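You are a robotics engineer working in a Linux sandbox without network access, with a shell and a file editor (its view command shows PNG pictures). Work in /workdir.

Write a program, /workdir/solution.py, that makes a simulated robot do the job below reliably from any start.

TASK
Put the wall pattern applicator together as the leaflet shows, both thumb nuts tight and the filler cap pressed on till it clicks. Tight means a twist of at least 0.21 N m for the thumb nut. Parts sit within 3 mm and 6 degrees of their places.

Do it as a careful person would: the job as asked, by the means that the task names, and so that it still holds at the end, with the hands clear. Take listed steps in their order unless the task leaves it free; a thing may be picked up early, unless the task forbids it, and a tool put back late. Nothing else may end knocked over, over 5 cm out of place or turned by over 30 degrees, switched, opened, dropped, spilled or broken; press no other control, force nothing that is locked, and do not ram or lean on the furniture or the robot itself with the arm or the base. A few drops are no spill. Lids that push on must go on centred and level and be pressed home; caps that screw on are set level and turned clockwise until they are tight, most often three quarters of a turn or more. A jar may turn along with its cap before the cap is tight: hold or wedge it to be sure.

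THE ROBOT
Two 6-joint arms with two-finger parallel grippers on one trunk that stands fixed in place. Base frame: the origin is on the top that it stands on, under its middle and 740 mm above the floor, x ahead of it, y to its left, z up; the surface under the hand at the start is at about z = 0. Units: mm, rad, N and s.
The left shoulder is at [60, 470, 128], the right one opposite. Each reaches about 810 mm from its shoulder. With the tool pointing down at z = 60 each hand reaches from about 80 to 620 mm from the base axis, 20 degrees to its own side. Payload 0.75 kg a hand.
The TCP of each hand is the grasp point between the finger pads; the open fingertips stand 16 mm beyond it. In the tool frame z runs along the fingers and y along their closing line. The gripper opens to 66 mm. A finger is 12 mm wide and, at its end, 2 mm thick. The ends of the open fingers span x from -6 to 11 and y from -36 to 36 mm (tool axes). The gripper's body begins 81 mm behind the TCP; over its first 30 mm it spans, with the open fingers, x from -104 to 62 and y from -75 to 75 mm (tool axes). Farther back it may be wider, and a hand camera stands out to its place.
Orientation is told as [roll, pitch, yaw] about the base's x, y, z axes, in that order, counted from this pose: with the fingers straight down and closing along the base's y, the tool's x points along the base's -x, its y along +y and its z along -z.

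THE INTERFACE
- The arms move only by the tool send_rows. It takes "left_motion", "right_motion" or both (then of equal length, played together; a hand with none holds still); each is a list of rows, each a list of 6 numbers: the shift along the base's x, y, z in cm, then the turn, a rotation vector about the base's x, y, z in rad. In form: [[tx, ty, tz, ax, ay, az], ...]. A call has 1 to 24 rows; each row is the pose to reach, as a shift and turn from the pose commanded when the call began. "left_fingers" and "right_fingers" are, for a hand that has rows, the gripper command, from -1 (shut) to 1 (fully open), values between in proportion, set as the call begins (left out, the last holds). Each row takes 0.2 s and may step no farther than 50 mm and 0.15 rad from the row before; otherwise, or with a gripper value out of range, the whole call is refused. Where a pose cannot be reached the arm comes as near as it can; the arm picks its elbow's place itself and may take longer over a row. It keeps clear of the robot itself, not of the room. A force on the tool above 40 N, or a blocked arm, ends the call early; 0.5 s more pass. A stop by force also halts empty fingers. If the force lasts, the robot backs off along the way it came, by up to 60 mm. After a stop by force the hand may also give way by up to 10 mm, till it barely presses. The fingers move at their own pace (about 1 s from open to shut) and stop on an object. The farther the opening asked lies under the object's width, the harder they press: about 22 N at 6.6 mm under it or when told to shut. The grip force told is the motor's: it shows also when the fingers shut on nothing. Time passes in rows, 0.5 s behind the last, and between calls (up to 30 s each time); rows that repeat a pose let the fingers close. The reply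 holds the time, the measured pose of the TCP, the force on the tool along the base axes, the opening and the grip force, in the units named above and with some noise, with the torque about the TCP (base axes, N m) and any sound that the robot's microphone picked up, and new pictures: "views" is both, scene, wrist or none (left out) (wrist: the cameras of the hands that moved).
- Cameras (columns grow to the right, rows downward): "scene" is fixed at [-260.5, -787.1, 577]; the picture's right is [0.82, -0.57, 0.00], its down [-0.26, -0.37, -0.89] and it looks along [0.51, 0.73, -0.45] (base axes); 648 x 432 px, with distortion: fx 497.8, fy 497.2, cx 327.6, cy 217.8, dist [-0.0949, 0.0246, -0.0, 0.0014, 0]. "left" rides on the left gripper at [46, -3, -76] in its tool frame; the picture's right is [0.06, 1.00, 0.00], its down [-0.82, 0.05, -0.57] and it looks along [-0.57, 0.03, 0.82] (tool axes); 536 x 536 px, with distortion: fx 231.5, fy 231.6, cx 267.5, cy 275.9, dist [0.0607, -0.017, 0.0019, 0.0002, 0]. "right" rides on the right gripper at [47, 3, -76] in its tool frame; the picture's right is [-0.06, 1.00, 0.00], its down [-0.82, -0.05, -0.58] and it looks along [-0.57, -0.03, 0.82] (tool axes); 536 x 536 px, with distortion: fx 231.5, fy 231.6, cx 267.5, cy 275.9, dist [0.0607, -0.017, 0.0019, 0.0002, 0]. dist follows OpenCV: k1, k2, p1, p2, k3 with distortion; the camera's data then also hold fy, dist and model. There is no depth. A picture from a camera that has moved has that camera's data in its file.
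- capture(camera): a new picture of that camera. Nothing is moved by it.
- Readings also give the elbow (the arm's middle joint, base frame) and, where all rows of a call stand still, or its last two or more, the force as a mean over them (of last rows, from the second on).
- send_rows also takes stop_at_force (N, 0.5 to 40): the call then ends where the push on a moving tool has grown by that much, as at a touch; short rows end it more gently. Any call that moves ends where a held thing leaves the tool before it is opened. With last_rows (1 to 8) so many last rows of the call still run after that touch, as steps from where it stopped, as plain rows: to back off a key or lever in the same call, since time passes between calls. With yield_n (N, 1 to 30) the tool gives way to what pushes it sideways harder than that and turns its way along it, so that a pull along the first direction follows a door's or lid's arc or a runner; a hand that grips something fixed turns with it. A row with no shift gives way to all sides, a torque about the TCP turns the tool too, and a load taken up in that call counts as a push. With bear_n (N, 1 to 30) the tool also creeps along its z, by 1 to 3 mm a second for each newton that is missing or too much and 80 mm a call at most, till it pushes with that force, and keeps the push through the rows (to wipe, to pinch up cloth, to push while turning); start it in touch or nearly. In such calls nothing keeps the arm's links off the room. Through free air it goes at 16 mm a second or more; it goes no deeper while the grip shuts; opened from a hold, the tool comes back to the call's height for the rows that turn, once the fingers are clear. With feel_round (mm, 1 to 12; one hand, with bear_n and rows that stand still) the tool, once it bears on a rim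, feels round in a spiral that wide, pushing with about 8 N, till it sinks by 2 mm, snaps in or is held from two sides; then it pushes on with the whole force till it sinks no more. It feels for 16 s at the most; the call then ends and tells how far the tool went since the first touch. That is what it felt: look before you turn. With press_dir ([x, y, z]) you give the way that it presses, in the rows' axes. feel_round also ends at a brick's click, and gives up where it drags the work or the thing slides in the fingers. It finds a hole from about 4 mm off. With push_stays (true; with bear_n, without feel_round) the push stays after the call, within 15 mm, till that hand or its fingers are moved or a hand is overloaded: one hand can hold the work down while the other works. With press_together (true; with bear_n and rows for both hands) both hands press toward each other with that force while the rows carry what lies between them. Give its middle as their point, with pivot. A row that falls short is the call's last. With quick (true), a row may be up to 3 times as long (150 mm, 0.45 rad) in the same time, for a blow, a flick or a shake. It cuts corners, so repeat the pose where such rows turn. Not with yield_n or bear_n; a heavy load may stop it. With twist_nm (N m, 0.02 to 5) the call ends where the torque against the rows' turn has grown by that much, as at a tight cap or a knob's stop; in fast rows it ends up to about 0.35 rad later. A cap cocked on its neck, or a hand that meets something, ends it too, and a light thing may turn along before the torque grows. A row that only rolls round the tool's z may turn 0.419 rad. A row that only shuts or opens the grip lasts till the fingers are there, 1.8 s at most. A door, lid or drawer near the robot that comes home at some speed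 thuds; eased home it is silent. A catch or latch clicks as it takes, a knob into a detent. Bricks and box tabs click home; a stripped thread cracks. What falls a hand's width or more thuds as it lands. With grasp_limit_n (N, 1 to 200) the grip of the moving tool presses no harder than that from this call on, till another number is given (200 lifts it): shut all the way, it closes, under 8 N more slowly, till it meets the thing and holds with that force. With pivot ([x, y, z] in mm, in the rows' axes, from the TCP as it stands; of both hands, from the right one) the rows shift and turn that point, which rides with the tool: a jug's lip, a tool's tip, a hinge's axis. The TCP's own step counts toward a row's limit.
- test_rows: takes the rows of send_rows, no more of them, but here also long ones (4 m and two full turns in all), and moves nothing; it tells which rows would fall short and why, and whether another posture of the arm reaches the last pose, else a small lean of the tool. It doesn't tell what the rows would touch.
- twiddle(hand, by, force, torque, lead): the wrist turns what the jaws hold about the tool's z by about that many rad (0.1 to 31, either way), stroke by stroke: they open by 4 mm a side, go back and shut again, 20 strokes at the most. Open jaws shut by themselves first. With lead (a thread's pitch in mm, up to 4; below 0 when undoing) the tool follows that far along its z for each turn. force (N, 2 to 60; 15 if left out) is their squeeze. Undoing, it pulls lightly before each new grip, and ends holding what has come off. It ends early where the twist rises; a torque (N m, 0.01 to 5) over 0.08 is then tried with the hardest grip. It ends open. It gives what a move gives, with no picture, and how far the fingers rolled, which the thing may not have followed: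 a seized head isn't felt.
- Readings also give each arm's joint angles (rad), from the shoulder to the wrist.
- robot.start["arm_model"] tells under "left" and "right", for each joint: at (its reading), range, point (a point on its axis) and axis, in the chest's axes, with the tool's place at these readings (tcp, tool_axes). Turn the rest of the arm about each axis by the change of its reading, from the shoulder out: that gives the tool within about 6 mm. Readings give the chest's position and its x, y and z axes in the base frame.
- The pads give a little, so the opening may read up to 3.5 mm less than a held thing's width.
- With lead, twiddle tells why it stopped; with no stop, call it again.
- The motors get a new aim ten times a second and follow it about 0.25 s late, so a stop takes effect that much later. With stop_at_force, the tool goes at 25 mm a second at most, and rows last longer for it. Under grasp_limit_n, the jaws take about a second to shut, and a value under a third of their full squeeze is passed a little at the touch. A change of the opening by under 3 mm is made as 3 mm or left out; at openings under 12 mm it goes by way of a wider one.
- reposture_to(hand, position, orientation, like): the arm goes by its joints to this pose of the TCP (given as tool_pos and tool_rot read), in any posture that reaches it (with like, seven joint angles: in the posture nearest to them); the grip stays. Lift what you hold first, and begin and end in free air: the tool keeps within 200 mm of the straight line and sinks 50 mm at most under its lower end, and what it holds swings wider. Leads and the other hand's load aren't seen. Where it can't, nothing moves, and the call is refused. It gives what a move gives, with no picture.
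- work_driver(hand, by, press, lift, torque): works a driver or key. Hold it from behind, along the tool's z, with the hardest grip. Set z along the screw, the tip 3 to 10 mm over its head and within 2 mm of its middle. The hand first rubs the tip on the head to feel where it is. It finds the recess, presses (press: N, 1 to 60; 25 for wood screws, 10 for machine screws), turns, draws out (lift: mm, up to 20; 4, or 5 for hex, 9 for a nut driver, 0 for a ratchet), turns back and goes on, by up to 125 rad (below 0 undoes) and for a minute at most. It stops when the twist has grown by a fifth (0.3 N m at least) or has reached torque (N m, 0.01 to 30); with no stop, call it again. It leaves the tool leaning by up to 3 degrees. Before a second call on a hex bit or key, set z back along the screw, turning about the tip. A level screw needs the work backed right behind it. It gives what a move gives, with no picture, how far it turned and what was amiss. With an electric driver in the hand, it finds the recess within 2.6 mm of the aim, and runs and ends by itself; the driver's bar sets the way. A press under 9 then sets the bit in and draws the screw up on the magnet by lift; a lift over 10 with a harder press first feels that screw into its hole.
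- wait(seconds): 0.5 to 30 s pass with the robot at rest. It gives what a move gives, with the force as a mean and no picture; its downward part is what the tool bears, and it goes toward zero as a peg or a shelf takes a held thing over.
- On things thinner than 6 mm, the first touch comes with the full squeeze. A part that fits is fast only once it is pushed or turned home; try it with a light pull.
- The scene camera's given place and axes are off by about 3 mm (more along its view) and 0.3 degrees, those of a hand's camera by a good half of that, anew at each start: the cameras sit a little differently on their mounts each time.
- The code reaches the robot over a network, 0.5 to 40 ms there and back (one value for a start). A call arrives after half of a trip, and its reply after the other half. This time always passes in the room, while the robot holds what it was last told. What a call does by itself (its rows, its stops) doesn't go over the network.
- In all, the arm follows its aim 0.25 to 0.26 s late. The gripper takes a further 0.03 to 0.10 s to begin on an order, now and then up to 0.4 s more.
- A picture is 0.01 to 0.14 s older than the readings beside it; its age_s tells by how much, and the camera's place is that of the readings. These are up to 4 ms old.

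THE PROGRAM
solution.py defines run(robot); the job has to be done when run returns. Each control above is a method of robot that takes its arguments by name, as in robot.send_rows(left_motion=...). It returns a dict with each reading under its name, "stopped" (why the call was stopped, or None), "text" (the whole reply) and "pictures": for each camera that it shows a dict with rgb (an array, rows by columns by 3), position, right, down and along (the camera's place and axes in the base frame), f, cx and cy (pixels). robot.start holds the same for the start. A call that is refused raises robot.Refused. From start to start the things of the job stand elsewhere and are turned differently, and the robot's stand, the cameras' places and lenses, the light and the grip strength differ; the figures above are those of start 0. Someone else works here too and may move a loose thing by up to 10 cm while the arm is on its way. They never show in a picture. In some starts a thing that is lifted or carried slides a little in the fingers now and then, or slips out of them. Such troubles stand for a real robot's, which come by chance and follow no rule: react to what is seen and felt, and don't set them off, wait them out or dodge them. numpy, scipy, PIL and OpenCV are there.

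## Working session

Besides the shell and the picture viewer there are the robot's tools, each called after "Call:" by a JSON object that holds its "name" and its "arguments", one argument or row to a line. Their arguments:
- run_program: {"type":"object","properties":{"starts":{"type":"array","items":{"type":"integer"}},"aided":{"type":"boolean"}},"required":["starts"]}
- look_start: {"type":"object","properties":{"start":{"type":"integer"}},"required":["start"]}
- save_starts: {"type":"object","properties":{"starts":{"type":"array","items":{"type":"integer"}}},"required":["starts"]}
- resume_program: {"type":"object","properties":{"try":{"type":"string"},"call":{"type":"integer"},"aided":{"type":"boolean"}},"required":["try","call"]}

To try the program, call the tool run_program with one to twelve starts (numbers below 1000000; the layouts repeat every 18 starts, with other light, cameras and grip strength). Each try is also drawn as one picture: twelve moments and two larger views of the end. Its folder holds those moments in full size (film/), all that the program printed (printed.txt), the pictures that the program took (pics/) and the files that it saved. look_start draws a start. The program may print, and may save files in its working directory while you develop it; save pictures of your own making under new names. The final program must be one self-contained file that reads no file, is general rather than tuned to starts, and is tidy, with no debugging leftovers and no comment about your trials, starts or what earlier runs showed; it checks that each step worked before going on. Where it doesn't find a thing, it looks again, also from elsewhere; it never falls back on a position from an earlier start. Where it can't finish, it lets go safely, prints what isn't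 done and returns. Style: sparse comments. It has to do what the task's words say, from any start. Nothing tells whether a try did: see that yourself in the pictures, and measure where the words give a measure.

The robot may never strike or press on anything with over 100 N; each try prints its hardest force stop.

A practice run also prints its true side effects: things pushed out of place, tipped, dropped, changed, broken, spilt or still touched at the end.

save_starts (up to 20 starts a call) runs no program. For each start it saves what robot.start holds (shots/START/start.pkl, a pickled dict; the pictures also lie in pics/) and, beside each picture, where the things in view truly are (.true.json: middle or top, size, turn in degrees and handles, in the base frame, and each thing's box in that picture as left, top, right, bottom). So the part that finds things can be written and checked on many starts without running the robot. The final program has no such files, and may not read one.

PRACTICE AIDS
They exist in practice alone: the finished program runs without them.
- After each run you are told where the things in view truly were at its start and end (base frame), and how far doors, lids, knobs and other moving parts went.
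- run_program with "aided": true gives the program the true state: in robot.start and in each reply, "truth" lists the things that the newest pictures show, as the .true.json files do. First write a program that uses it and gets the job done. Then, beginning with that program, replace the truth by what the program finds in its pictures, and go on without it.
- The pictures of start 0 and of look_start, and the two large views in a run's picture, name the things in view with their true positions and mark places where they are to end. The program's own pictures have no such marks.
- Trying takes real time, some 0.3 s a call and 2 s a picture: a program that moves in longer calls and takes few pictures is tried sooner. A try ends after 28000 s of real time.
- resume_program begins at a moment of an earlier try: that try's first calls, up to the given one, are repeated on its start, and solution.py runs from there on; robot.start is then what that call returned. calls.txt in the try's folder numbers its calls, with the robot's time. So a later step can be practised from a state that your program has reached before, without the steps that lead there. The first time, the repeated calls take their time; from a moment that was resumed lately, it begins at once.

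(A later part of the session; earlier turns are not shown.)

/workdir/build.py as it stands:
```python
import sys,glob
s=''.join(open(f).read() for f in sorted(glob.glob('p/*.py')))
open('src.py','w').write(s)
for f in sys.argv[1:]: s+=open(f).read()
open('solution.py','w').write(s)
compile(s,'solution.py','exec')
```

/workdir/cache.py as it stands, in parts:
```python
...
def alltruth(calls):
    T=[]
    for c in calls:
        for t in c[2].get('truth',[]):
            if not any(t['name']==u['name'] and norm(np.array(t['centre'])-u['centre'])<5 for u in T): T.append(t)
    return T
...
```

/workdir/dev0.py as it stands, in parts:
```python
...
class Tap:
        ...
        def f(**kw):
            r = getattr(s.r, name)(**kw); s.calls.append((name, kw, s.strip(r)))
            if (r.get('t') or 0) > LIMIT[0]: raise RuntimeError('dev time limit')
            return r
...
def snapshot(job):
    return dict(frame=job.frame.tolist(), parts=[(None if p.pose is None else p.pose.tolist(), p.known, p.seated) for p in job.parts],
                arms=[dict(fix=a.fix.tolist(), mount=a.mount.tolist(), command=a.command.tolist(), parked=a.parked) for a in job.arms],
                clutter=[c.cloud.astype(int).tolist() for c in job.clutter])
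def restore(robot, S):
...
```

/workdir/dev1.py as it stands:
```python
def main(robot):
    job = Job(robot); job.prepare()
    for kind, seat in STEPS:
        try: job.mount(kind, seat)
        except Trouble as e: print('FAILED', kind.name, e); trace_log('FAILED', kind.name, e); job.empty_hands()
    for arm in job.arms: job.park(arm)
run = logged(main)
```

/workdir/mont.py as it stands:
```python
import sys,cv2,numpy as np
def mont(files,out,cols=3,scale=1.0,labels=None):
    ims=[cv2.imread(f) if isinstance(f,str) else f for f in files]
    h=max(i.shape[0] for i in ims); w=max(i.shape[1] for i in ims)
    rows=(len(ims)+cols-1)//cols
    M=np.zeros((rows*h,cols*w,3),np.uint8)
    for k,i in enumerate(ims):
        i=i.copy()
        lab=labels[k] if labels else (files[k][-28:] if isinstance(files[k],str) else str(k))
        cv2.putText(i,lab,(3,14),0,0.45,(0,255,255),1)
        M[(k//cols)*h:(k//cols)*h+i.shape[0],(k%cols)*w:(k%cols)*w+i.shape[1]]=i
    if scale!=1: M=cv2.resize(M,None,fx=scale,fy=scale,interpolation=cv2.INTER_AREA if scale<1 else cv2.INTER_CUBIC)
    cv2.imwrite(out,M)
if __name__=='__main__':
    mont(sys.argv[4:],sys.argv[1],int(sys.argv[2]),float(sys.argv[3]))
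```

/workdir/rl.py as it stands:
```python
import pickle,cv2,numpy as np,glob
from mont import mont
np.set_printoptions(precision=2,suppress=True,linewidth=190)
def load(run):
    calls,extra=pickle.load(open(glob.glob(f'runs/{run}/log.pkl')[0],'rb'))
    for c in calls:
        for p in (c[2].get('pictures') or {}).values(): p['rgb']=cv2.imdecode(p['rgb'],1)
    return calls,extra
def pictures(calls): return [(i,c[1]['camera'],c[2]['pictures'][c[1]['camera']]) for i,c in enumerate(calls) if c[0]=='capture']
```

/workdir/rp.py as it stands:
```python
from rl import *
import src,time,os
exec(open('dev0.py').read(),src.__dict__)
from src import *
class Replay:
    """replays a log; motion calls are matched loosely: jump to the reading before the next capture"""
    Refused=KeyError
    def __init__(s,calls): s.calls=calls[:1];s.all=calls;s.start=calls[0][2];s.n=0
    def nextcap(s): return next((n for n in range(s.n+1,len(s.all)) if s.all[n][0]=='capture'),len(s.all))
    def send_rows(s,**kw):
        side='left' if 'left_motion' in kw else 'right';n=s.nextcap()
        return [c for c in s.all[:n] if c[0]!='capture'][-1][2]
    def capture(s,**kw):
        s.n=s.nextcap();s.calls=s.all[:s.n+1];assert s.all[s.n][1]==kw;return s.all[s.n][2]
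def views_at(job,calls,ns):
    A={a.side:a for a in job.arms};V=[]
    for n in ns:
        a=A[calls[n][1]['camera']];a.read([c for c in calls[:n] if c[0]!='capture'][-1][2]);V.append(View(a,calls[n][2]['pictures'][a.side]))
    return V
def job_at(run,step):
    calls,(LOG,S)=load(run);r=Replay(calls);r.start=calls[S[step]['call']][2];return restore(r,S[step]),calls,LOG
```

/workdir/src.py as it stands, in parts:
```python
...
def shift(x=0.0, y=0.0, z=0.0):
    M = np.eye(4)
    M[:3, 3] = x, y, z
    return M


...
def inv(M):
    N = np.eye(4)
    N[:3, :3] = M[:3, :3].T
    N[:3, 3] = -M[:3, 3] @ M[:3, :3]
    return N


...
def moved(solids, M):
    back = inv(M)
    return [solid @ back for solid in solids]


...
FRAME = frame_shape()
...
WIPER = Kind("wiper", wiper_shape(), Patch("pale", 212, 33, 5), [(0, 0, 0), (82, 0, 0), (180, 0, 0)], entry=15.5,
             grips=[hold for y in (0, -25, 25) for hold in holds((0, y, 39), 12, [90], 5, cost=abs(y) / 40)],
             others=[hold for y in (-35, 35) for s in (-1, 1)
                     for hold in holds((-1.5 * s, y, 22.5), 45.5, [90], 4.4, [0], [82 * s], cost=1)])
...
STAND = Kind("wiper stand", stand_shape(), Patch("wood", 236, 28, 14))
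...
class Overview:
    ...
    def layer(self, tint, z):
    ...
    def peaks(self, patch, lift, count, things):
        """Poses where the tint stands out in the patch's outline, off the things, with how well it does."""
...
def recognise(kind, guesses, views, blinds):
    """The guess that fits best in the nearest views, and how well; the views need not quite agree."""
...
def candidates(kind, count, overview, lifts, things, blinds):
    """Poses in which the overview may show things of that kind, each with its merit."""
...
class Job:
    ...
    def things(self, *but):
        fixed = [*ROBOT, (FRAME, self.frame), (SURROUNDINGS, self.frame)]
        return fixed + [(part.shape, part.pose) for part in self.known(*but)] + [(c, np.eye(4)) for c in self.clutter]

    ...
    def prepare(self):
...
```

```bash
cd /workdir && sed -i 's/LIMIT = \[1700\]/LIMIT = [2100]/' dev0.py && python3 build.py dev0.py dev1.py && python3 -c "import solution" && (nohup sh -c 'for i in $(seq 1 400); do echo $(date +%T) $(free -m | sed -n 2p) $(ps -eo rss,comm --sort=-rss | sed -n 2p); sleep 20; done' > mem.txt 2>&1 &)
```

```text
(no output)
```

Call:
{"name": "run_program", "arguments": {
  "starts": [217,218,219,220,221,223,225,227,230,232],
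  "aided": true
}}

```text
start 217: the program ran to its end; ended at 1465 s after 732 calls; force stops 0; side effects: none; picture: runs/028_start217/film.png
truly, at the start (base frame, mm): bearing block middle [313.0, -227.0, 13.0], turned -23.0 degrees; bearing block middle [357.0, -192.0, 13.0], turned -46.0 degrees; bearing block middle [397.0, -317.0, 13.0], turned 131.0 degrees; bearing block middle [161.0, -12.0, 13.0], turned -98.0 degrees; bearing block middle [196.0, -125.0, 13.0], turned -136.0 degrees; bearing block middle [414.0, -453.0, 13.0], turned -17.0 degrees; pattern roller middle [350.0, 325.0, 40.0], turned -90.0 degrees; sponge roller middle [440.0, 325.0, 40.0], turned -90.0 degrees; scoop roller middle [260.0, 325.0, 40.0], turned -90.0 degrees; keeper bar middle [136.0, -228.0, 5.0], turned 97.0 degrees; keeper bar middle [205.0, -402.0, 5.0], turned -110.0 degrees; paint wiper middle [563.0, -280.0, 5.0], turned -135.0 degrees; thumb nut middle [181.0, -322.0, 8.0], turned -124.0 degrees; thumb nut middle [519.0, -135.0, 8.0], turned 17.0 degrees; filler cap middle [151.0, -76.0, 8.0], turned -43.0 degrees; applicator frame middle [387.0, 30.0, 48.0], turned -90.0 degrees
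truly, at the end (base frame, mm): bearing block middle [367.0, -78.0, 57.0], turned -90.0 degrees; bearing block middle [263.0, 137.0, 57.0], turned 90.0 degrees; bearing block middle [314.0, -77.0, 57.0], turned 90.0 degrees; bearing block middle [262.0, -77.0, 57.0], turned -90.0 degrees; pattern roller middle [262.0, 29.0, 61.0], turned -90.0 degrees; sponge roller middle [315.0, 29.0, 61.0], turned -90.0 degrees; scoop roller middle [366.0, 30.0, 61.0], turned 90.0 degrees; keeper bar middle [315.0, 137.0, 75.0], turned -90.0 degrees; keeper bar middle [315.0, -78.0, 75.0], turned -90.0 degrees; paint wiper middle [402.0, 29.0, 63.0], turned -90.0 degrees; thumb nut middle [289.0, -77.0, 88.0], turned -169.0 degrees; thumb nut middle [289.0, 137.0, 88.0], turned 52.0 degrees; filler cap middle [435.0, -20.0, 64.0], turned -114.0 degrees; concealed hinge middle [283.0, -543.0, 26.0], turned -90.0 degrees; concealed hinge middle [283.0, -637.0, 26.0], turned -90.0 degrees; hinge damper middle [400.0, -590.0, 11.0], turned -90.0 degrees

start 218: the program ran to its end; ended at 1562 s after 821 calls; force stops 0; side effects: none; picture: runs/028_start218/film.png
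truly, at the start (base frame, mm): bearing block middle [410.0, -193.0, 13.0], turned -118.0 degrees; bearing block middle [159.0, 9.0, 13.0], turned 16.0 degrees; bearing block middle [127.0, -95.0, 13.0], turned 21.0 degrees; bearing block middle [147.0, -199.0, 13.0], turned -17.0 degrees; bearing block middle [207.0, -182.0, 13.0], turned -113.0 degrees; bearing block middle [294.0, -358.0, 13.0], turned 128.0 degrees; pattern roller middle [350.0, 275.0, 40.0], turned -90.0 degrees; sponge roller middle [440.0, 275.0, 40.0], turned -90.0 degrees; scoop roller middle [260.0, 275.0, 40.0], turned -90.0 degrees; keeper bar middle [177.0, -285.0, 5.0], turned 95.0 degrees; keeper bar middle [384.0, -491.0, 5.0], turned 80.0 degrees; paint wiper middle [461.0, -310.0, 28.0], turned -90.0 degrees; thumb nut middle [374.0, -306.0, 8.0], turned 30.0 degrees; thumb nut middle [400.0, -249.0, 8.0], turned 137.0 degrees; filler cap middle [520.0, -392.0, 8.0], turned 30.0 degrees; concealed hinge middle [283.0, -593.0, 26.0], turned -90.0 degrees
truly, at the end (base frame, mm): bearing block middle [366.0, -128.0, 57.0], turned -90.0 degrees; bearing block middle [367.0, 86.0, 57.0], turned 90.0 degrees; bearing block middle [314.0, 86.0, 57.0], turned 90.0 degrees; bearing block middle [263.0, 87.0, 57.0], turned 90.0 degrees; pattern roller middle [262.0, -20.0, 61.0], turned -90.0 degrees; sponge roller middle [314.0, -21.0, 61.0], turned -90.0 degrees; scoop roller middle [367.0, -20.0, 61.0], turned -90.0 degrees; keeper bar middle [315.0, 86.0, 75.0], turned -90.0 degrees; keeper bar middle [314.0, -128.0, 75.0], turned 91.0 degrees; paint wiper middle [461.0, -310.0, 28.0], turned -90.0 degrees; thumb nut middle [288.0, -127.0, 88.0], turned -35.0 degrees; thumb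 nut middle [289.0, 87.0, 88.0], turned 154.0 degrees; filler cap middle [435.0, -70.0, 64.0], turned 69.0 degrees; concealed hinge middle [283.0, -593.0, 26.0], turned -90.0 degrees; concealed hinge middle [283.0, -687.0, 26.0], turned -90.0 degrees; hinge damper middle [400.0, -640.0, 11.0], turned -90.0 degrees
FAILED wiper it is out of reach

start 219: the program ran to its end; ended at 1572 s after 780 calls; force stops 0; side effects: none; picture: runs/028_start219/film.png
truly, at the start (base frame, mm): bearing block middle [357.0, -98.0, 13.0], turned 49.0 degrees; bearing block middle [136.0, -375.0, 13.0], turned -124.0 degrees; bearing block middle [361.0, -305.0, 13.0], turned 160.0 degrees; bearing block middle [23.0, -191.0, 13.0], turned 79.0 degrees; bearing block middle [151.0, -208.0, 13.0], turned -150.0 degrees; bearing block middle [329.0, -153.0, 13.0], turned 160.0 degrees; pattern roller middle [301.0, 375.0, 40.0], turned -90.0 degrees; sponge roller middle [391.0, 375.0, 40.0], turned -90.0 degrees; scoop roller middle [211.0, 375.0, 40.0], turned -90.0 degrees; keeper bar middle [253.0, -294.0, 13.0], turned -86.0 degrees; keeper bar middle [261.0, -142.0, 5.0], turned -154.0 degrees; paint wiper middle [519.0, -100.0, 5.0], turned -86.0 degrees; thumb nut middle [341.0, -210.0, 8.0], turned 22.0 degrees; thumb nut middle [29.0, -107.0, 8.0], turned -104.0 degrees; filler cap middle [100.0, -321.0, 8.0], turned -66.0 degrees; applicator frame middle [337.0, 80.0, 48.0], turned -90.0 degrees
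truly, at the end (base frame, mm): bearing block middle [213.0, -27.0, 57.0], turned 90.0 degrees; bearing block middle [317.0, -28.0, 57.0], turned 90.0 degrees; bearing block middle [265.0, -27.0, 57.0], turned -90.0 degrees; bearing block middle [213.0, 186.0, 57.0], turned -90.0 degrees; pattern roller middle [213.0, 80.0, 61.0], turned -90.0 degrees; sponge roller middle [265.0, 80.0, 61.0], turned -90.0 degrees; scoop roller middle [317.0, 79.0, 61.0], turned -90.0 degrees; keeper bar middle [265.0, -28.0, 75.0], turned -90.0 degrees; keeper bar middle [265.0, 186.0, 75.0], turned -90.0 degrees; paint wiper middle [350.0, 81.0, 63.0], turned -90.0 degrees; thumb nut middle [239.0, -27.0, 88.0], turned 31.0 degrees; thumb nut middle [239.0, 187.0, 88.0], turned -141.0 degrees; filler cap middle [385.0, 30.0, 64.0], turned 2.0 degrees; concealed hinge middle [232.0, -587.0, 26.0], turned -90.0 degrees; concealed hinge middle [232.0, -493.0, 26.0], turned -90.0 degrees; hinge damper middle [350.0, -540.0, 11.0], turned -90.0 degrees
FAILED thumb nut stopped in row 1 (right hand): the held thing left the tool; the commanded pose is now the measured one

start 220: the program ran to its end; ended at 1306 s after 663 calls; force stops 0; side effects: none; picture: runs/028_start220/film.png
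truly, at the start (base frame, mm): bearing block middle [289.0, -99.0, 13.0], turned 119.0 degrees; bearing block middle [361.0, -121.0, 13.0], turned -175.0 degrees; bearing block middle [162.0, 13.0, 13.0], turned -80.0 degrees; bearing block middle [216.0, -251.0, 13.0], turned 21.0 degrees; bearing block middle [117.0, 16.0, 13.0], turned 84.0 degrees; pattern roller middle [351.0, 375.0, 40.0], turned -90.0 degrees; sponge roller middle [441.0, 375.0, 40.0], turned -90.0 degrees; scoop roller middle [261.0, 375.0, 40.0], turned -90.0 degrees; keeper bar middle [364.0, -269.0, 13.0], turned -70.0 degrees; keeper bar middle [268.0, -387.0, 5.0], turned -75.0 degrees; paint wiper middle [461.0, -210.0, 28.0], turned -90.0 degrees; thumb nut middle [189.0, -125.0, 8.0], turned 104.0 degrees; thumb nut middle [524.0, -278.0, 8.0], turned 178.0 degrees; filler cap middle [624.0, -49.0, 8.0], turned -54.0 degrees; applicator frame middle [387.0, 80.0, 48.0], turned -90.0 degrees; concealed hinge middle [282.0, -493.0, 26.0], turned -90.0 degrees
truly, at the end (base frame, mm): bearing block middle [263.0, 186.0, 57.0], turned -90.0 degrees; bearing block middle [367.0, 186.0, 57.0], turned -90.0 degrees; bearing block middle [315.0, 186.0, 57.0], turned 90.0 degrees; pattern roller middle [263.0, 79.0, 61.0], turned -90.0 degrees; sponge roller middle [315.0, 81.0, 61.0], turned -90.0 degrees; scoop roller middle [367.0, 79.0, 61.0], turned -90.0 degrees; keeper bar middle [315.0, 187.0, 75.0], turned 90.0 degrees; keeper bar middle [316.0, -27.0, 75.0], turned -90.0 degrees; paint wiper middle [402.0, 80.0, 63.0], turned -90.0 degrees; thumb nut middle [289.0, 187.0, 88.0], turned 131.0 degrees; thumb nut middle [289.0, -27.0, 88.0], turned 151.0 degrees; filler cap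 middle [435.0, 29.0, 64.0], turned 19.0 degrees; concealed hinge middle [282.0, -587.0, 26.0], turned -90.0 degrees; concealed hinge middle [282.0, -493.0, 26.0], turned -90.0 degrees; hinge damper middle [400.0, -540.0, 11.0], turned -90.0 degrees; hinge damper middle [400.0, -600.0, 11.0], turned -90.0 degrees

start 221: the program ran to its end; ended at 1418 s after 744 calls; force stops 5, the hardest at 49 N; side effects: none; picture: runs/028_start221/film.png
truly, at the start (base frame, mm): bearing block middle [291.0, -213.0, 13.0], turned 69.0 degrees; bearing block middle [504.0, -349.0, 13.0], turned 93.0 degrees; bearing block middle [409.0, -108.0, 13.0], turned -55.0 degrees; bearing block middle [99.0, 36.0, 13.0], turned -20.0 degrees; bearing block middle [520.0, -79.0, 13.0], turned 94.0 degrees; bearing block middle [416.0, -231.0, 13.0], turned -9.0 degrees; pattern roller middle [351.0, 375.0, 40.0], turned -90.0 degrees; sponge roller middle [441.0, 375.0, 40.0], turned -90.0 degrees; scoop roller middle [261.0, 375.0, 40.0], turned -90.0 degrees; keeper bar middle [102.0, -193.0, 5.0], turned 160.0 degrees; keeper bar middle [347.0, -337.0, 9.0], turned 9.0 degrees; paint wiper middle [461.0, -210.0, 28.0], turned -90.0 degrees; thumb nut middle [349.0, -95.0, 8.0], turned -47.0 degrees; thumb nut middle [193.0, -308.0, 8.0], turned -124.0 degrees; filler cap middle [270.0, -107.0, 8.0], turned 139.0 degrees; applicator frame middle [387.0, 80.0, 48.0], turned -90.0 degrees
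truly, at the end (base frame, mm): bearing block middle [366.0, -27.0, 57.0], turned 90.0 degrees; bearing block middle [262.0, -27.0, 57.0], turned 90.0 degrees; bearing block middle [263.0, 187.0, 57.0], turned -90.0 degrees; bearing block middle [315.0, -27.0, 57.0], turned -90.0 degrees; pattern roller middle [263.0, 81.0, 61.0], turned -90.0 degrees; sponge roller middle [315.0, 81.0, 61.0], turned -90.0 degrees; scoop roller middle [366.0, 80.0, 61.0], turned -90.0 degrees; keeper bar middle [314.0, 187.0, 75.0], turned -90.0 degrees; keeper bar middle [315.0, -27.0, 75.0], turned -90.0 degrees; paint wiper middle [400.0, 80.0, 63.0], turned -90.0 degrees; thumb nut middle [289.0, 188.0, 88.0], turned -61.0 degrees; thumb nut middle [289.0, -26.0, 88.0], turned -166.0 degrees; filler cap middle [435.0, 31.0, 64.0], turned 179.0 degrees; concealed hinge middle [282.0, -587.0, 26.0], turned -90.0 degrees; concealed hinge middle [282.0, -493.0, 26.0], turned -90.0 degrees; hinge damper middle [400.0, -540.0, 11.0], turned -90.0 degrees

start 223: the program ran to its end; ended at 1303 s after 658 calls; force stops 0; side effects: none; picture: runs/028_start223/film.png
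truly, at the start (base frame, mm): bearing block middle [253.0, -86.0, 13.0], turned 177.0 degrees; bearing block middle [115.0, 42.0, 13.0], turned -134.0 degrees; bearing block middle [132.0, 176.0, 13.0], turned 97.0 degrees; bearing block middle [459.0, -34.0, 13.0], turned -96.0 degrees; bearing block middle [115.0, -5.0, 13.0], turned -57.0 degrees; bearing block middle [57.0, 150.0, 13.0], turned -20.0 degrees; pattern roller middle [301.0, 425.0, 40.0], turned -90.0 degrees; sponge roller middle [391.0, 425.0, 40.0], turned -90.0 degrees; scoop roller middle [211.0, 425.0, 40.0], turned -90.0 degrees; keeper bar middle [80.0, -85.0, 5.0], turned -103.0 degrees; keeper bar middle [105.0, -215.0, 5.0], turned 173.0 degrees; paint wiper middle [360.0, -207.0, 5.0], turned -88.0 degrees; thumb nut middle [608.0, -14.0, 8.0], turned 52.0 degrees; thumb nut middle [262.0, -234.0, 8.0], turned 12.0 degrees; filler cap middle [235.0, -145.0, 8.0], turned -99.0 degrees; applicator frame middle [337.0, 130.0, 48.0], turned -90.0 degrees
truly, at the end (base frame, mm): bearing block middle [317.0, 23.0, 57.0], turned 90.0 degrees; bearing block middle [213.0, 23.0, 57.0], turned -90.0 degrees; bearing block middle [265.0, 23.0, 57.0], turned -90.0 degrees; pattern roller middle [213.0, 131.0, 61.0], turned -90.0 degrees; sponge roller middle [264.0, 130.0, 61.0], turned -90.0 degrees; scoop roller middle [317.0, 130.0, 61.0], turned -90.0 degrees; keeper bar middle [265.0, 238.0, 75.0], turned -90.0 degrees; keeper bar middle [266.0, 23.0, 75.0], turned 90.0 degrees; paint wiper middle [350.0, 130.0, 63.0], turned -90.0 degrees; thumb nut middle [239.0, 238.0, 88.0], turned -177.0 degrees; thumb nut middle [239.0, 24.0, 88.0], turned -31.0 degrees; filler cap middle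 [385.0, 81.0, 64.0], turned -29.0 degrees; concealed hinge middle [232.0, -537.0, 26.0], turned -90.0 degrees; concealed hinge middle [232.0, -443.0, 26.0], turned -90.0 degrees; hinge damper middle [350.0, -550.0, 11.0], turned -90.0 degrees; hinge damper middle [350.0, -490.0, 11.0], turned -90.0 degrees

start 225: the program ran to its end; ended at 1792 s after 912 calls; force stops 3, the hardest at 42 N; side effects: none; picture: runs/028_start225/film.png
truly, at the start (base frame, mm): bearing block middle [83.0, -38.0, 13.0], turned -145.0 degrees; bearing block middle [329.0, -415.0, 13.0], turned 113.0 degrees; bearing block middle [4.0, -313.0, 13.0], turned -132.0 degrees; bearing block middle [202.0, -244.0, 13.0], turned 3.0 degrees; bearing block middle [130.0, -44.0, 13.0], turned 37.0 degrees; bearing block middle [104.0, -86.0, 13.0], turned -11.0 degrees; pattern roller middle [301.0, 225.0, 40.0], turned -90.0 degrees; sponge roller middle [390.0, 225.0, 40.0], turned -90.0 degrees; scoop roller middle [210.0, 225.0, 40.0], turned -90.0 degrees; keeper bar middle [60.0, -261.0, 5.0], turned 77.0 degrees; keeper bar middle [350.0, -511.0, 5.0], turned -6.0 degrees; paint wiper middle [478.0, -314.0, 5.0], turned 98.0 degrees; thumb nut middle [331.0, -259.0, 8.0], turned -84.0 degrees; thumb nut middle [252.0, -409.0, 8.0], turned -74.0 degrees; filler cap middle [279.0, -288.0, 8.0], turned 69.0 degrees; concealed hinge middle [233.0, -643.0, 26.0], turned -90.0 degrees
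truly, at the end (base frame, mm): bearing block middle [265.0, -177.0, 57.0], turned 90.0 degrees; bearing block middle [213.0, -177.0, 57.0], turned -90.0 degrees; bearing block middle [317.0, -177.0, 57.0], turned -91.0 degrees; pattern roller middle [213.0, -69.0, 61.0], turned -90.0 degrees; sponge roller middle [265.0, -70.0, 61.0], turned -90.0 degrees; scoop roller middle [317.0, -71.0, 61.0], turned -90.0 degrees; keeper bar middle [266.0, 37.0, 75.0], turned -90.0 degrees; keeper bar middle [352.0, -512.0, 10.0], turned 175.0 degrees; paint wiper middle [350.0, -71.0, 63.0], turned 90.0 degrees; thumb nut middle [239.0, 37.0, 88.0], turned -83.0 degrees; thumb nut middle [239.0, -177.0, 88.0], turned -44.0 degrees; filler cap middle [385.0, -120.0, 64.0], turned 88.0 degrees; concealed hinge middle [233.0, -643.0, 26.0], turned -90.0 degrees; hinge damper middle [350.0, -690.0, 11.0], turned -90.0 degrees; concealed hinge middle [233.0, -737.0, 26.0], turned -90.0 degrees; hinge damper middle [350.0, -750.0, 11.0], turned -90.0 degrees
FAILED keeper bar it is not where it was

start 227: the program ran to its end; ended at 1555 s after 761 calls; force stops 1, the hardest at 44 N; side effects: none; picture: runs/028_start227/film.png
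truly, at the start (base frame, mm): bearing block middle [66.0, -117.0, 13.0], turned 105.0 degrees; bearing block middle [567.0, -101.0, 13.0], turned -112.0 degrees; bearing block middle [100.0, -294.0, 13.0], turned -92.0 degrees; bearing block middle [477.0, -85.0, 13.0], turned -16.0 degrees; bearing block middle [71.0, -238.0, 13.0], turned -75.0 degrees; bearing block middle [293.0, -146.0, 13.0], turned 11.0 degrees; pattern roller middle [301.0, 425.0, 40.0], turned -90.0 degrees; sponge roller middle [391.0, 425.0, 40.0], turned -90.0 degrees; scoop roller middle [211.0, 425.0, 40.0], turned -90.0 degrees; keeper bar middle [290.0, -230.0, 11.0], turned -53.0 degrees; keeper bar middle [266.0, -342.0, 5.0], turned -100.0 degrees; paint wiper middle [411.0, -160.0, 28.0], turned -90.0 degrees; thumb nut middle [194.0, -74.0, 8.0], turned -141.0 degrees; thumb nut middle [332.0, -31.0, 8.0], turned -133.0 degrees; filler cap middle [263.0, -87.0, 8.0], turned -73.0 degrees; applicator frame middle [337.0, 130.0, 48.0], turned -90.0 degrees
truly, at the end (base frame, mm): bearing block middle [213.0, 238.0, 57.0], turned 90.0 degrees; bearing block middle [317.0, 23.0, 57.0], turned 90.0 degrees; bearing block middle [213.0, 23.0, 57.0], turned -90.0 degrees; bearing block middle [265.0, 24.0, 57.0], turned -90.0 degrees; pattern roller middle [213.0, 131.0, 61.0], turned -90.0 degrees; sponge roller middle [265.0, 131.0, 61.0], turned -90.0 degrees; scoop roller middle [318.0, 130.0, 61.0], turned -90.0 degrees; keeper bar middle [266.0, 237.0, 75.0], turned 90.0 degrees; keeper bar middle [264.0, 23.0, 75.0], turned -89.0 degrees; paint wiper middle [350.0, 131.0, 63.0], turned -90.0 degrees; thumb nut middle [239.0, 24.0, 88.0], turned 151.0 degrees; thumb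 nut middle [239.0, 238.0, 88.0], turned -108.0 degrees; filler cap middle [385.0, 81.0, 64.0], turned -54.0 degrees; concealed hinge middle [232.0, -537.0, 26.0], turned -90.0 degrees; concealed hinge middle [232.0, -443.0, 26.0], turned -90.0 degrees; hinge damper middle [350.0, -550.0, 11.0], turned -90.0 degrees

start 230: the program ran to its end; ended at 1441 s after 723 calls; force stops 0; side effects: none; picture: runs/028_start230/film.png
truly, at the start (base frame, mm): bearing block middle [130.0, -15.0, 13.0], turned 92.0 degrees; bearing block middle [179.0, -215.0, 13.0], turned 106.0 degrees; bearing block middle [182.0, -116.0, 13.0], turned 71.0 degrees; bearing block middle [235.0, -372.0, 13.0], turned -179.0 degrees; bearing block middle [319.0, -158.0, 13.0], turned -175.0 degrees; bearing block middle [196.0, -318.0, 13.0], turned 169.0 degrees; pattern roller middle [351.0, 375.0, 40.0], turned -90.0 degrees; sponge roller middle [441.0, 375.0, 40.0], turned -90.0 degrees; scoop roller middle [261.0, 375.0, 40.0], turned -90.0 degrees; keeper bar middle [373.0, -377.0, 9.0], turned 175.0 degrees; keeper bar middle [607.0, -205.0, 5.0], turned 171.0 degrees; paint wiper middle [461.0, -210.0, 28.0], turned -90.0 degrees; thumb nut middle [86.0, -188.0, 8.0], turned 72.0 degrees; thumb nut middle [285.0, -111.0, 8.0], turned 0.0 degrees; filler cap middle [313.0, -217.0, 8.0], turned -106.0 degrees; applicator frame middle [387.0, 80.0, 48.0], turned -90.0 degrees
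truly, at the end (base frame, mm): bearing block middle [367.0, 187.0, 57.0], turned 90.0 degrees; bearing block middle [366.0, -28.0, 57.0], turned 90.0 degrees; bearing block middle [262.0, -27.0, 57.0], turned 90.0 degrees; bearing block middle [263.0, 188.0, 57.0], turned -90.0 degrees; pattern roller middle [263.0, 81.0, 61.0], turned -90.0 degrees; sponge roller middle [314.0, 80.0, 61.0], turned -90.0 degrees; scoop roller middle [366.0, 79.0, 61.0], turned -90.0 degrees; keeper bar middle [315.0, -27.0, 75.0], turned 90.0 degrees; keeper bar middle [315.0, 186.0, 75.0], turned -90.0 degrees; paint wiper middle [401.0, 80.0, 63.0], turned -90.0 degrees; thumb nut middle [288.0, -27.0, 88.0], turned -21.0 degrees; thumb nut middle [289.0, 187.0, 88.0], turned 13.0 degrees; concealed hinge middle [282.0, -587.0, 26.0], turned -90.0 degrees; concealed hinge middle [282.0, -493.0, 26.0], turned -90.0 degrees; hinge damper middle [400.0, -540.0, 11.0], turned -90.0 degrees; hinge damper middle [400.0, -600.0, 11.0], turned -90.0 degrees
FAILED filler cap out of reach

start 232: the program ran to its end; ended at 1582 s after 787 calls; force stops 8, the hardest at 54 N; side effects: none; picture: runs/028_start232/film.png
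truly, at the start (base frame, mm): bearing block middle [299.0, 8.0, 13.0], turned 150.0 degrees; bearing block middle [168.0, 60.0, 13.0], turned -117.0 degrees; bearing block middle [157.0, 229.0, 13.0], turned 78.0 degrees; bearing block middle [413.0, 2.0, 13.0], turned -68.0 degrees; bearing block middle [593.0, -30.0, 13.0], turned -84.0 degrees; pattern roller middle [351.0, 475.0, 40.0], turned -90.0 degrees; sponge roller middle [441.0, 475.0, 40.0], turned -90.0 degrees; scoop roller middle [261.0, 475.0, 40.0], turned -90.0 degrees; keeper bar middle [311.0, -165.0, 13.0], turned 94.0 degrees; keeper bar middle [308.0, -237.0, 13.0], turned -87.0 degrees; paint wiper middle [225.0, -301.0, 5.0], turned 180.0 degrees; thumb nut middle [363.0, -82.0, 8.0], turned 166.0 degrees; thumb nut middle [177.0, 6.0, 8.0], turned -46.0 degrees; filler cap middle [681.0, 34.0, 8.0], turned 28.0 degrees; applicator frame middle [387.0, 180.0, 48.0], turned -90.0 degrees; concealed hinge middle [282.0, -393.0, 26.0], turned -90.0 degrees
truly, at the end (base frame, mm): bearing block middle [262.0, 287.0, 57.0], turned -90.0 degrees; bearing block middle [314.0, 287.0, 57.0], turned -90.0 degrees; bearing block middle [367.0, 287.0, 57.0], turned 90.0 degrees; bearing block middle [367.0, 73.0, 57.0], turned -90.0 degrees; pattern roller middle [262.0, 180.0, 61.0], turned 90.0 degrees; sponge roller middle [314.0, 181.0, 61.0], turned 90.0 degrees; scoop roller middle [367.0, 179.0, 61.0], turned -90.0 degrees; keeper bar middle [315.0, 287.0, 75.0], turned -90.0 degrees; keeper bar middle [314.0, 72.0, 75.0], turned 90.0 degrees; paint wiper middle [225.0, -301.0, 5.0], turned 180.0 degrees; thumb nut middle [288.0, 73.0, 88.0], turned 103.0 degrees; thumb nut middle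 [288.0, 287.0, 88.0], turned -15.0 degrees; filler cap middle [434.0, 130.0, 64.0], turned 104.0 degrees; concealed hinge middle [282.0, -487.0, 26.0], turned -90.0 degrees; concealed hinge middle [282.0, -393.0, 26.0], turned -90.0 degrees; hinge damper middle [400.0, -500.0, 11.0], turned -90.0 degrees
FAILED wiper stopped in row 9 (right hand): the force on the tool passed its limit at 49 N (the readings are from after the stop); the commanded pose is now the measured one
```

```bash
cd /workdir; awk '{print $4,$9}' mem.txt | sort -n | tail -2; for n in 217 218 219 220 221 223 225 227 230 232; do echo == $n; grep -E "TROUBLE|CRASH|FAILED" runs/028_start$n/log.txt | cut -c1-150; done
```

```text
3094 381752
3095 381816
== 217
== 218
325 TROUBLE wiper there is no way to hold it
374 TROUBLE wiper it is nowhere to be seen
412 TROUBLE wiper it is nowhere to be seen
450 TROUBLE wiper it is nowhere to be seen
492 TROUBLE wiper there is no way to hold it
506 TROUBLE wiper it is not where it was
522 TROUBLE wiper it is not where it was
571 TROUBLE wiper it is out of reach
571 FAILED wiper it is out of reach
== 219
296 TROUBLE bearing block it is not where it was
653 TROUBLE thumb nut stopped in row 1 (right hand): the held thing left the tool; the commanded pose is now the measured one
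653 FAILED thumb nut stopped in row 1 (right hand): the held thing left the tool; the commanded pose is now the measured one
721 TROUBLE filler cap it does not go in
== 220
289 TROUBLE pattern roller it slipped out of the fingers
== 221
134 TROUBLE bearing block the grip missed
445 TROUBLE keeper bar stopped in row 2 (right hand): the force on the tool passed its limit at 49 N (the readings are from after the stop); the comma
460 TROUBLE keeper bar stopped in row 2 (right hand): the force on the tool passed its limit at 45 N (the readings are from after the stop); the comma
475 TROUBLE keeper bar stopped in row 4 (right hand): the force on the tool passed its limit at 41 N (the readings are from after the stop); the comma
489 TROUBLE keeper bar stopped in row 2 (right hand): the force on the tool passed its limit at 49 N (the readings are from after the stop); the comma
503 TROUBLE keeper bar stopped in row 3 (right hand): the force on the tool passed its limit at 48 N (the readings are from after the stop); the comma
544 TROUBLE thumb nut it slipped out of the fingers
== 223
283 TROUBLE pattern roller it slipped out of the fingers
== 225
237 TROUBLE bearing block it slipped out of the fingers
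429 TROUBLE wiper it slipped out of the fingers
533 TROUBLE keeper bar it slipped out of the fingers
546 TROUBLE keeper bar there is no way to hold it
559 TROUBLE keeper bar there is no way to hold it
572 TROUBLE keeper bar there is no way to hold it
585 TROUBLE keeper bar there is no way to hold it
598 TROUBLE keeper bar there is no way to hold it
612 TROUBLE keeper bar it is not where it was
625 TROUBLE keeper bar it is not where it was
625 FAILED keeper bar it is not where it was
872 TROUBLE filler cap the cap does not click
== 227
203 TROUBLE bearing block stopped in row 3 (left hand): the force on the tool passed its limit at 44 N (the readings are from after the stop); the com
484 TROUBLE keeper bar it is not where it was
708 TROUBLE filler cap it is not where it was
== 230
719 TROUBLE filler cap out of reach
719 FAILED filler cap out of reach
== 232
371 TROUBLE wiper stopped in row 8 (right hand): the force on the tool passed its limit at 45 N (the readings are from after the stop); the commanded 
386 TROUBLE wiper stopped in row 11 (right hand): the force on the tool passed its limit at 54 N (the readings are from after the stop); the commanded
400 TROUBLE wiper stopped in row 9 (right hand): the force on the tool passed its limit at 43 N (the readings are from after the stop); the commanded 
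412 TROUBLE wiper stopped in row 13 (right hand): the force on the tool passed its limit at 46 N (the readings are from after the stop); the commanded
426 TROUBLE wiper stopped in row 12 (right hand): the force on the tool passed its limit at 45 N (the readings are from after the stop); the commanded
440 TROUBLE wiper stopped in row 9 (right hand): the force on the tool passed its limit at 48 N (the readings are from after the stop); the commanded 
455 TROUBLE wiper stopped in row 10 (right hand): the force on the tool passed its limit at 46 N (the readings are from after the stop); the commanded
471 TROUBLE wiper stopped in row 9 (right hand): the force on the tool passed its limit at 49 N (the readings are from after the stop); the commanded 
471 FAILED wiper stopped in row 9 (right hand): the force on the tool passed its limit at 49 N (the readings are from after the stop); the commanded p
```

```bash
cd /workdir && awk '/STEP 9 /,/STEP 10 /' runs/028_start218/log.txt | cut -c1-200 | head -40; grep found runs/028_start218/log.txt | head -16 | cut -c1-170; cat sh.py tx.py lg.py
```

```text
319 STEP 9 wiper t 592.10
319 plan wiper True right [-0.  0. -1.]
325 pick wiper score 0.62/205 [  2.65   3.45 -17.85  -0.83  -7.17  -0.53]
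325 last 0.72 112 [ 364.38 -151.07  -12.3 ] None
325 TROUBLE wiper there is no way to hold it
374 TROUBLE wiper it is nowhere to be seen
412 TROUBLE wiper it is nowhere to be seen
450 TROUBLE wiper it is nowhere to be seen
488 found wiper 0.55 [ 336.91 -153.23   28.02] [ 0.01 -0.    1.  ] None
488 plan wiper True right [ 0.5   0.   -0.87]
492 pick wiper score 0.69/283 [  12.96  -17.45   48.23 -171.15   -0.2    -7.83]
492 last 0.71 140 [ 354.52 -140.77   53.9 ] None
492 TROUBLE wiper there is no way to hold it
502 found wiper 0.54 [ 341.28 -154.86   28.04] [ 0.01 -0.    1.  ] None
502 plan wiper True right [-0.42  0.   -0.91]
506 pick wiper score 0.42/325 [  8.75  -4.17  55.     0.   179.48   0.24]
506 last 0.44 149 [ 345.56 -146.43   60.6 ] None
506 TROUBLE wiper it is not where it was
515 found wiper 0.52 [500.65  41.1   89.58] [0.99 0.01 0.14] None
515 plan wiper True left [-0.42  0.   -0.91]
522 pick wiper score 0.32/377 [-81.27 -10.01 -17.7    1.02   0.31  -3.84]
522 last 0.41 157 [472.62  51.42   3.39] None
522 TROUBLE wiper it is not where it was
571 found wiper 0.54 [ 750.09 -347.32    4.62] [ 0.99 -0.    0.14] None
571 TROUBLE wiper it is out of reach
571 FAILED wiper it is out of reach
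571 STEP 10 keeper bar t 1032.30
71 found sponge roller 0.89 [448.86 271.33  40.  ] [ 0. -0.  1.] sponge roller [440.0, 275.0, 40.0] yaw -90.0 tilt 9
71 found pattern roller 0.78 [359.45 273.04  40.04] [-0. -0.  1.] pattern roller [350.0, 275.0, 40.0] yaw -90.0 tilt 9
71 found scoop roller 0.85 [271.51 271.38  40.55] [-0.  0.  1.] scoop roller [260.0, 275.0, 40.0] yaw -90.0 tilt 9
71 found wiper stand 0.84 [ 352.62 -145.2    10.03] [0.   0.01 1.  ] None
71 found wiper 0.65 [ 367.68 -154.18   28.03] [ 0.01 -0.    1.  ] None
71 found keeper bar 1.06 [ 382.66 -493.18    5.  ] [ 0. -0.  1.] keeper bar [384.0, -491.0, 5.0] yaw 80.0 tilt 0
71 found keeper bar 1.02 [ 176.74 -284.62    5.01] [0. 0. 1.] keeper bar [177.0, -285.0, 5.0] yaw 95.0 tilt 0
71 found filler cap 1.00 [ 519.08 -397.57    8.02] [0. 0. 1.] filler cap [520.0, -392.0, 8.0] yaw 30.0 tilt 0
71 found thumb nut 1.00 [ 400.35 -252.37    8.01] [0. 0. 1.] thumb nut [400.0, -249.0, 8.0] yaw 137.0 tilt 0
71 found thumb nut 0.98 [ 373.3  -309.78    8.02] [ 0. -0.  1.] thumb nut [374.0, -306.0, 8.0] yaw 30.0 tilt 0
71 found bearing block 1.04 [163.44   7.88  12.99] [-0.01  0.    1.  ] bearing block [159.0, 9.0, 13.0] yaw 16.0 tilt 0
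71 found bearing block 0.93 [ 147.34 -199.87   12.98] [-0. -0.  1.] bearing block [147.0, -199.0, 13.0] yaw -17.0 tilt 0
71 found bearing block 0.93 [128.33 -95.24  13.01] [-0.    0.01  1.  ] bearing block [127.0, -95.0, 13.0] yaw 21.0 tilt 0
71 found bearing block 0.92 [ 207.4  -184.2    12.99] [-0.  0.  1.] bearing block [207.0, -182.0, 13.0] yaw -113.0 tilt 0
71 found bearing block 0.90 [ 411.91 -199.55   13.  ] [-0.  0.  1.] bearing block [410.0, -193.0, 13.0] yaw -118.0 tilt 0
71 found bearing block 0.83 [ 297.48 -358.38   13.  ] [ 0. -0.  1.] bearing block [294.0, -358.0, 13.0] yaw 128.0 tilt 0
"""show logged fits: python3 sh.py run n1 n2 ... [-c cols] [-r radius]"""
from rl import *
import src,sys
from src import *
KN={k.name:k.shape for k in vars(src).values() if isinstance(k,Kind)};KN['frame']=FRAME
class FA: pass
def mkview(calls,LOG,n):
    p=list(calls[n][2]['pictures'].values())[0];es=[e for e in LOG if e[0]==n]
    a=FA();a.q=np.zeros(6);a.width=es[0][6] if es else 66;T=es[0][4] if es else np.eye(4);a.tool=lambda q:T;a.mount=inv(T)@es[0][5] if es else np.eye(4)
    return View(a,p),es
def show(run,ns,r=130,cols=3,sz=600,gam=.7,plain=False,centre=None):
    calls,(LOG,_)=load(run);ims=[]
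    for n in ns:
        while calls[n][0]!='capture': n-=1
        v,es=mkview(calls,LOG,n);c=np.array([268,215.]);pts=[]
        for e in es:
            p=trace(v,KN[e[2]],e[7],())[1];pts.append(p)
            if e[2]!='frame' and len(p): c=(p.min(0)+p.max(0))/2
        if centre is not None: c=np.array(centre,float)
        sc=sz/(2*r);A=np.array([[sc,0,sz/2-c[0]*sc],[0,sc,sz/2-c[1]*sc]])
        im=cv2.warpAffine((255*(v.rgb[:,:,::-1]/255)**gam).astype('u1'),A,(sz,sz),flags=cv2.INTER_CUBIC)
        for p,col in zip(pts,[(0,0,255),(255,0,255),(255,255,0)]*5):
            for q in (p*sc+A[:,2]) if not plain else []: cv2.circle(im,tuple(np.round(q*16).astype(int)),18,col,-1,cv2.LINE_AA,4)
        ims.append(im)
    mont(ims,'v/a.png',cols,labels=[str(n) for n in ns])
if __name__=='__main__':
    import argparse;P=argparse.ArgumentParser();P.add_argument('run');P.add_argument('n',type=int,nargs='+');P.add_argument('-r',type=int,default=130);P.add_argument('-c',type=int,default=3);P.add_argument('-s',type=int,default=500);P.add_argument('-p',action='store_true')
    a=P.parse_args();show(a.run,a.n,a.r,a.c,a.s,plain=a.p)
from rl import *
import sys
calls,_=pickle.load(open(f'runs/{sys.argv[1]}/log.pkl','rb'))
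for n in map(int,sys.argv[2:]):
    c=calls[n];print(n,{k:(v if 'motion' not in k else len(v)) for k,v in c[1].items()},[l for l in c[2]['text'].split('\n') if not l.startswith(('left_','right_','chest','t:'))],[(c[2][s+'_tool_pos'],c[2][s+'_joint angles']) for s in ('left','right') if s+'_motion' in c[1]])
"""python3 lg.py run step [maxlines] [grep-out]"""
import sys,re
L=open(f'runs/{sys.argv[1]}/log.txt').read().split('\n');on=False;out=[]
for l in L:
    w=l.split()
    if len(w)>2 and w[1]=='STEP': on=w[2] in sys.argv[2].split(',')
    if on and not(len(sys.argv)>4 and len(w)>1 and w[1] in sys.argv[4].split(',')): out.append(re.sub(r'\[ ','[',re.sub(r' +',' ',l)).replace('; the commanded pose is now the measured one','')[:170])
print('\n'.join(out[:int(sys.argv[3]) if len(sys.argv)>3 else 60]))
```

```bash
cd /workdir && cat > m23.py <<'E'
from rp import *
import sys
run=sys.argv[1];calls,_=load(run);r=src.TAP[0]=Replay(calls);job=Job(r)
def ts(job,ov):
    blinds=moved(FRAME.solids,job.frame)
    F=candidates(STAND,1,ov,(0,),job.things(),blinds);F.sort(key=lambda f:-f[0])
    for m,M in F[:5]:
        s,p=recognise(WIPER,[M@shift(z=5.5)@WIPER.rests[0]],ov.views,blinds+moved(STAND.shape.solids,M))
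        print('%.2f'%m,M[:3,3],(inv(job.frame)@M)[:3,3],'wiper %.2f'%s,p[:3,3])
    print([(round(float(m),2),M[:2,3]) for m,M in ov.peaks(STAND.patch,0,6,job.things())])
    cv2.imwrite('v/a.png',cv2.resize(np.hstack([ov.layer('wood',14),ov.layer('pale',5)])*255,None,fx=1.6,fy=1.6))
Job.take_stock=ts
job.prepare()
E
python3 m23.py 028_start218 2>&1 | tail
```

```text
[ WARN:0@18.423] global loadsave.cpp:1063 imwrite_ Unsupported depth image for selected encoder is fallbacked to CV_8U.
0.84 [ 352.64 -145.13    0.03] [  35.42 -121.24    0.03] wiper 0.50 [ 367.73 -153.95    5.53]
0.64 [373.19 394.18  -0.01] [ 46.16 418.35  -0.01] wiper 0.44 [357.46 398.28   5.48]
0.57 [362.3  158.2   -0.03] [ 39.56 182.21  -0.03] wiper 0.43 [356.71 156.74   5.53]
0.57 [ 458.56 -313.97    0.05] [ 144.39 -288.13    0.05] wiper 0.69 [ 459.72 -312.16    5.57]
0.55 [ 298.29 -627.01    0.01] [ -10.16 -604.04    0.01] wiper 0.45 [ 288.55 -640.85    5.51]
[(0.37, array([ 453., -313.])), (0.34, array([360., 161.])), (0.33, array([363., 380.])), (0.31, array([ 369., -334.])), (0.3, array([ 363., -157.])), (0.3, array([ 294., -637.]))]
```

View /workdir/v/a.png

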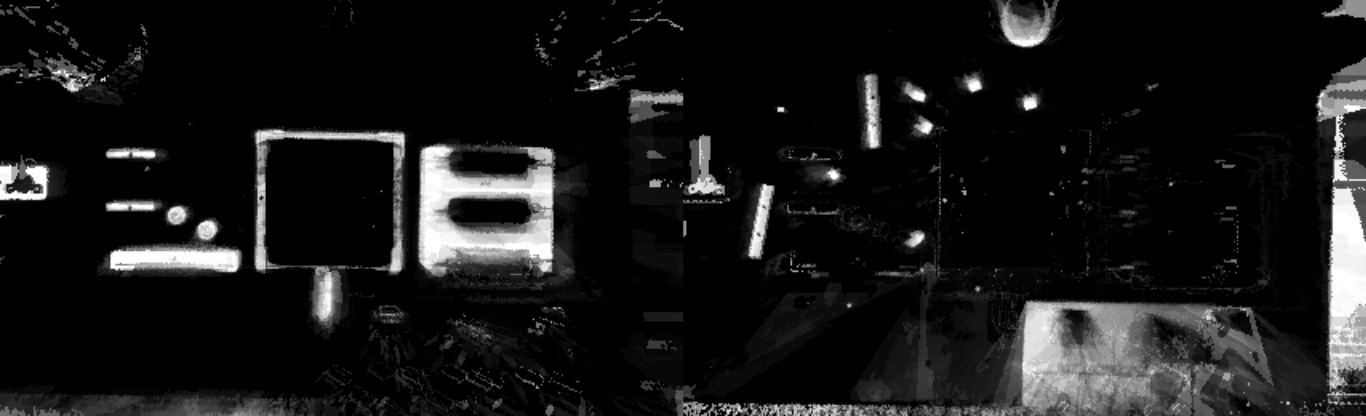

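```bash
cd /workdir && cat cache.py; ls -la v/*.pkl | head -5; df -h /workdir | tail -1; du -sh runs
```

```text
"""python3 cache.py run.. -> v/<run>.pkl ; get(run) -> job, views, truth"""
from rp import *
import sys,glob
def alltruth(calls):
    T=[]
    for c in calls:
        for t in c[2].get('truth',[]):
            if not any(t['name']==u['name'] and norm(np.array(t['centre'])-u['centre'])<5 for u in T): T.append(t)
    return T
def get(run):
    job,V,T=pickle.load(open(f'v/{run}.pkl','rb'))
    out=[]
    for side,q,width,pic in V:
        a=[a for a in job.arms if a.side==side][0];a.q,a.width=q,width
        out.append(View(a,{**pic,'rgb':cv2.imdecode(pic['rgb'],1)}))
    return job,out,T
RUNS=[os.path.basename(p) for p in sorted(glob.glob('runs/02[23]_start*'))]
if __name__=='__main__':
  for run in sys.argv[1:]:
    job,V,calls=prepared(run);job.robot=None
    for a in job.arms: a.robot=None
    pics=[p for _,_,p in pictures(calls)]
    pickle.dump((job,[(v.arm.side,v.q,v.width,{**p,'rgb':cv2.imencode('.png',p['rgb'])[1]}) for v,p in zip(V,pics)],alltruth(calls)),open(f'v/{run}.pkl','wb'))
-rw-r--r-- 1 agent agent  12813687 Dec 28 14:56 v/022_start100.pkl
-rw-r--r-- 1 agent agent  13728267 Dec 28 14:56 v/022_start101.pkl
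-rw-r--r-- 1 agent agent  13285719 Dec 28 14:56 v/022_start102.pkl
-rw-r--r-- 1 agent agent  12040638 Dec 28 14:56 v/022_start103.pkl
-rw-r--r-- 1 agent agent  14277112 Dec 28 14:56 v/022_start104.pkl
/dev/vda        252G  7.1G   75G   9% /
5.2G	runs
```

```bash
cd /workdir && cat > c2.py <<'E'
"""python3 c2.py run -> v/c2_<run>.pkl (state just before take_stock); get(run) -> job, views, truth"""
from rp import *
import sys,glob
from cache import alltruth
def get(run):
    S,calls=pickle.load(open(f'v/c2_{run}.pkl','rb'));r=src.TAP[0]=Replay(calls);r.calls=calls;r.start=[c for c in calls if c[0]!='capture'][-1][2];job=restore(r,S)
    return job,views_at(job,calls,[n for n,c in enumerate(calls) if c[0]=='capture']),alltruth(calls)
RUNS=[os.path.basename(p)[3:-4] for p in sorted(glob.glob('v/c2_*'))]
if __name__=='__main__':
    run=sys.argv[1];calls,_=load(run);r=src.TAP[0]=Replay(calls);job=Job(r);Job.take_stock=lambda *a:None;job.prepare()
    C=calls[:r.n+2]
    C=[(a,b,{**d,'pictures':{k:{**v,'rgb':v['rgb']} for k,v in d['pictures'].items()}} if a=='capture' else {k:v for k,v in d.items() if k!='pictures'}) for a,b,d in C]
    pickle.dump((snapshot(job),C),open(f'v/c2_{run}.pkl','wb'))
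E
cat rl.py; ls -d runs/02[23]_start* runs/027_start{198,200,205,206,207,210,212,214} runs/028_start* | xargs -n1 basename | OMP_NUM_THREADS=1 xargs -P2 -n1 python3 c2.py 2>&1 | tail -5; ls v/c2_* | wc -l
```

```text
import pickle,cv2,numpy as np,glob
from mont import mont
np.set_printoptions(precision=2,suppress=True,linewidth=190)
def load(run):
    calls,extra=pickle.load(open(glob.glob(f'runs/{run}/log.pkl')[0],'rb'))
    for c in calls:
        for p in (c[2].get('pictures') or {}).values(): p['rgb']=cv2.imdecode(p['rgb'],1)
    return calls,extra
def pictures(calls): return [(i,c[1]['camera'],c[2]['pictures'][c[1]['camera']]) for i,c in enumerate(calls) if c[0]=='capture']
36
```

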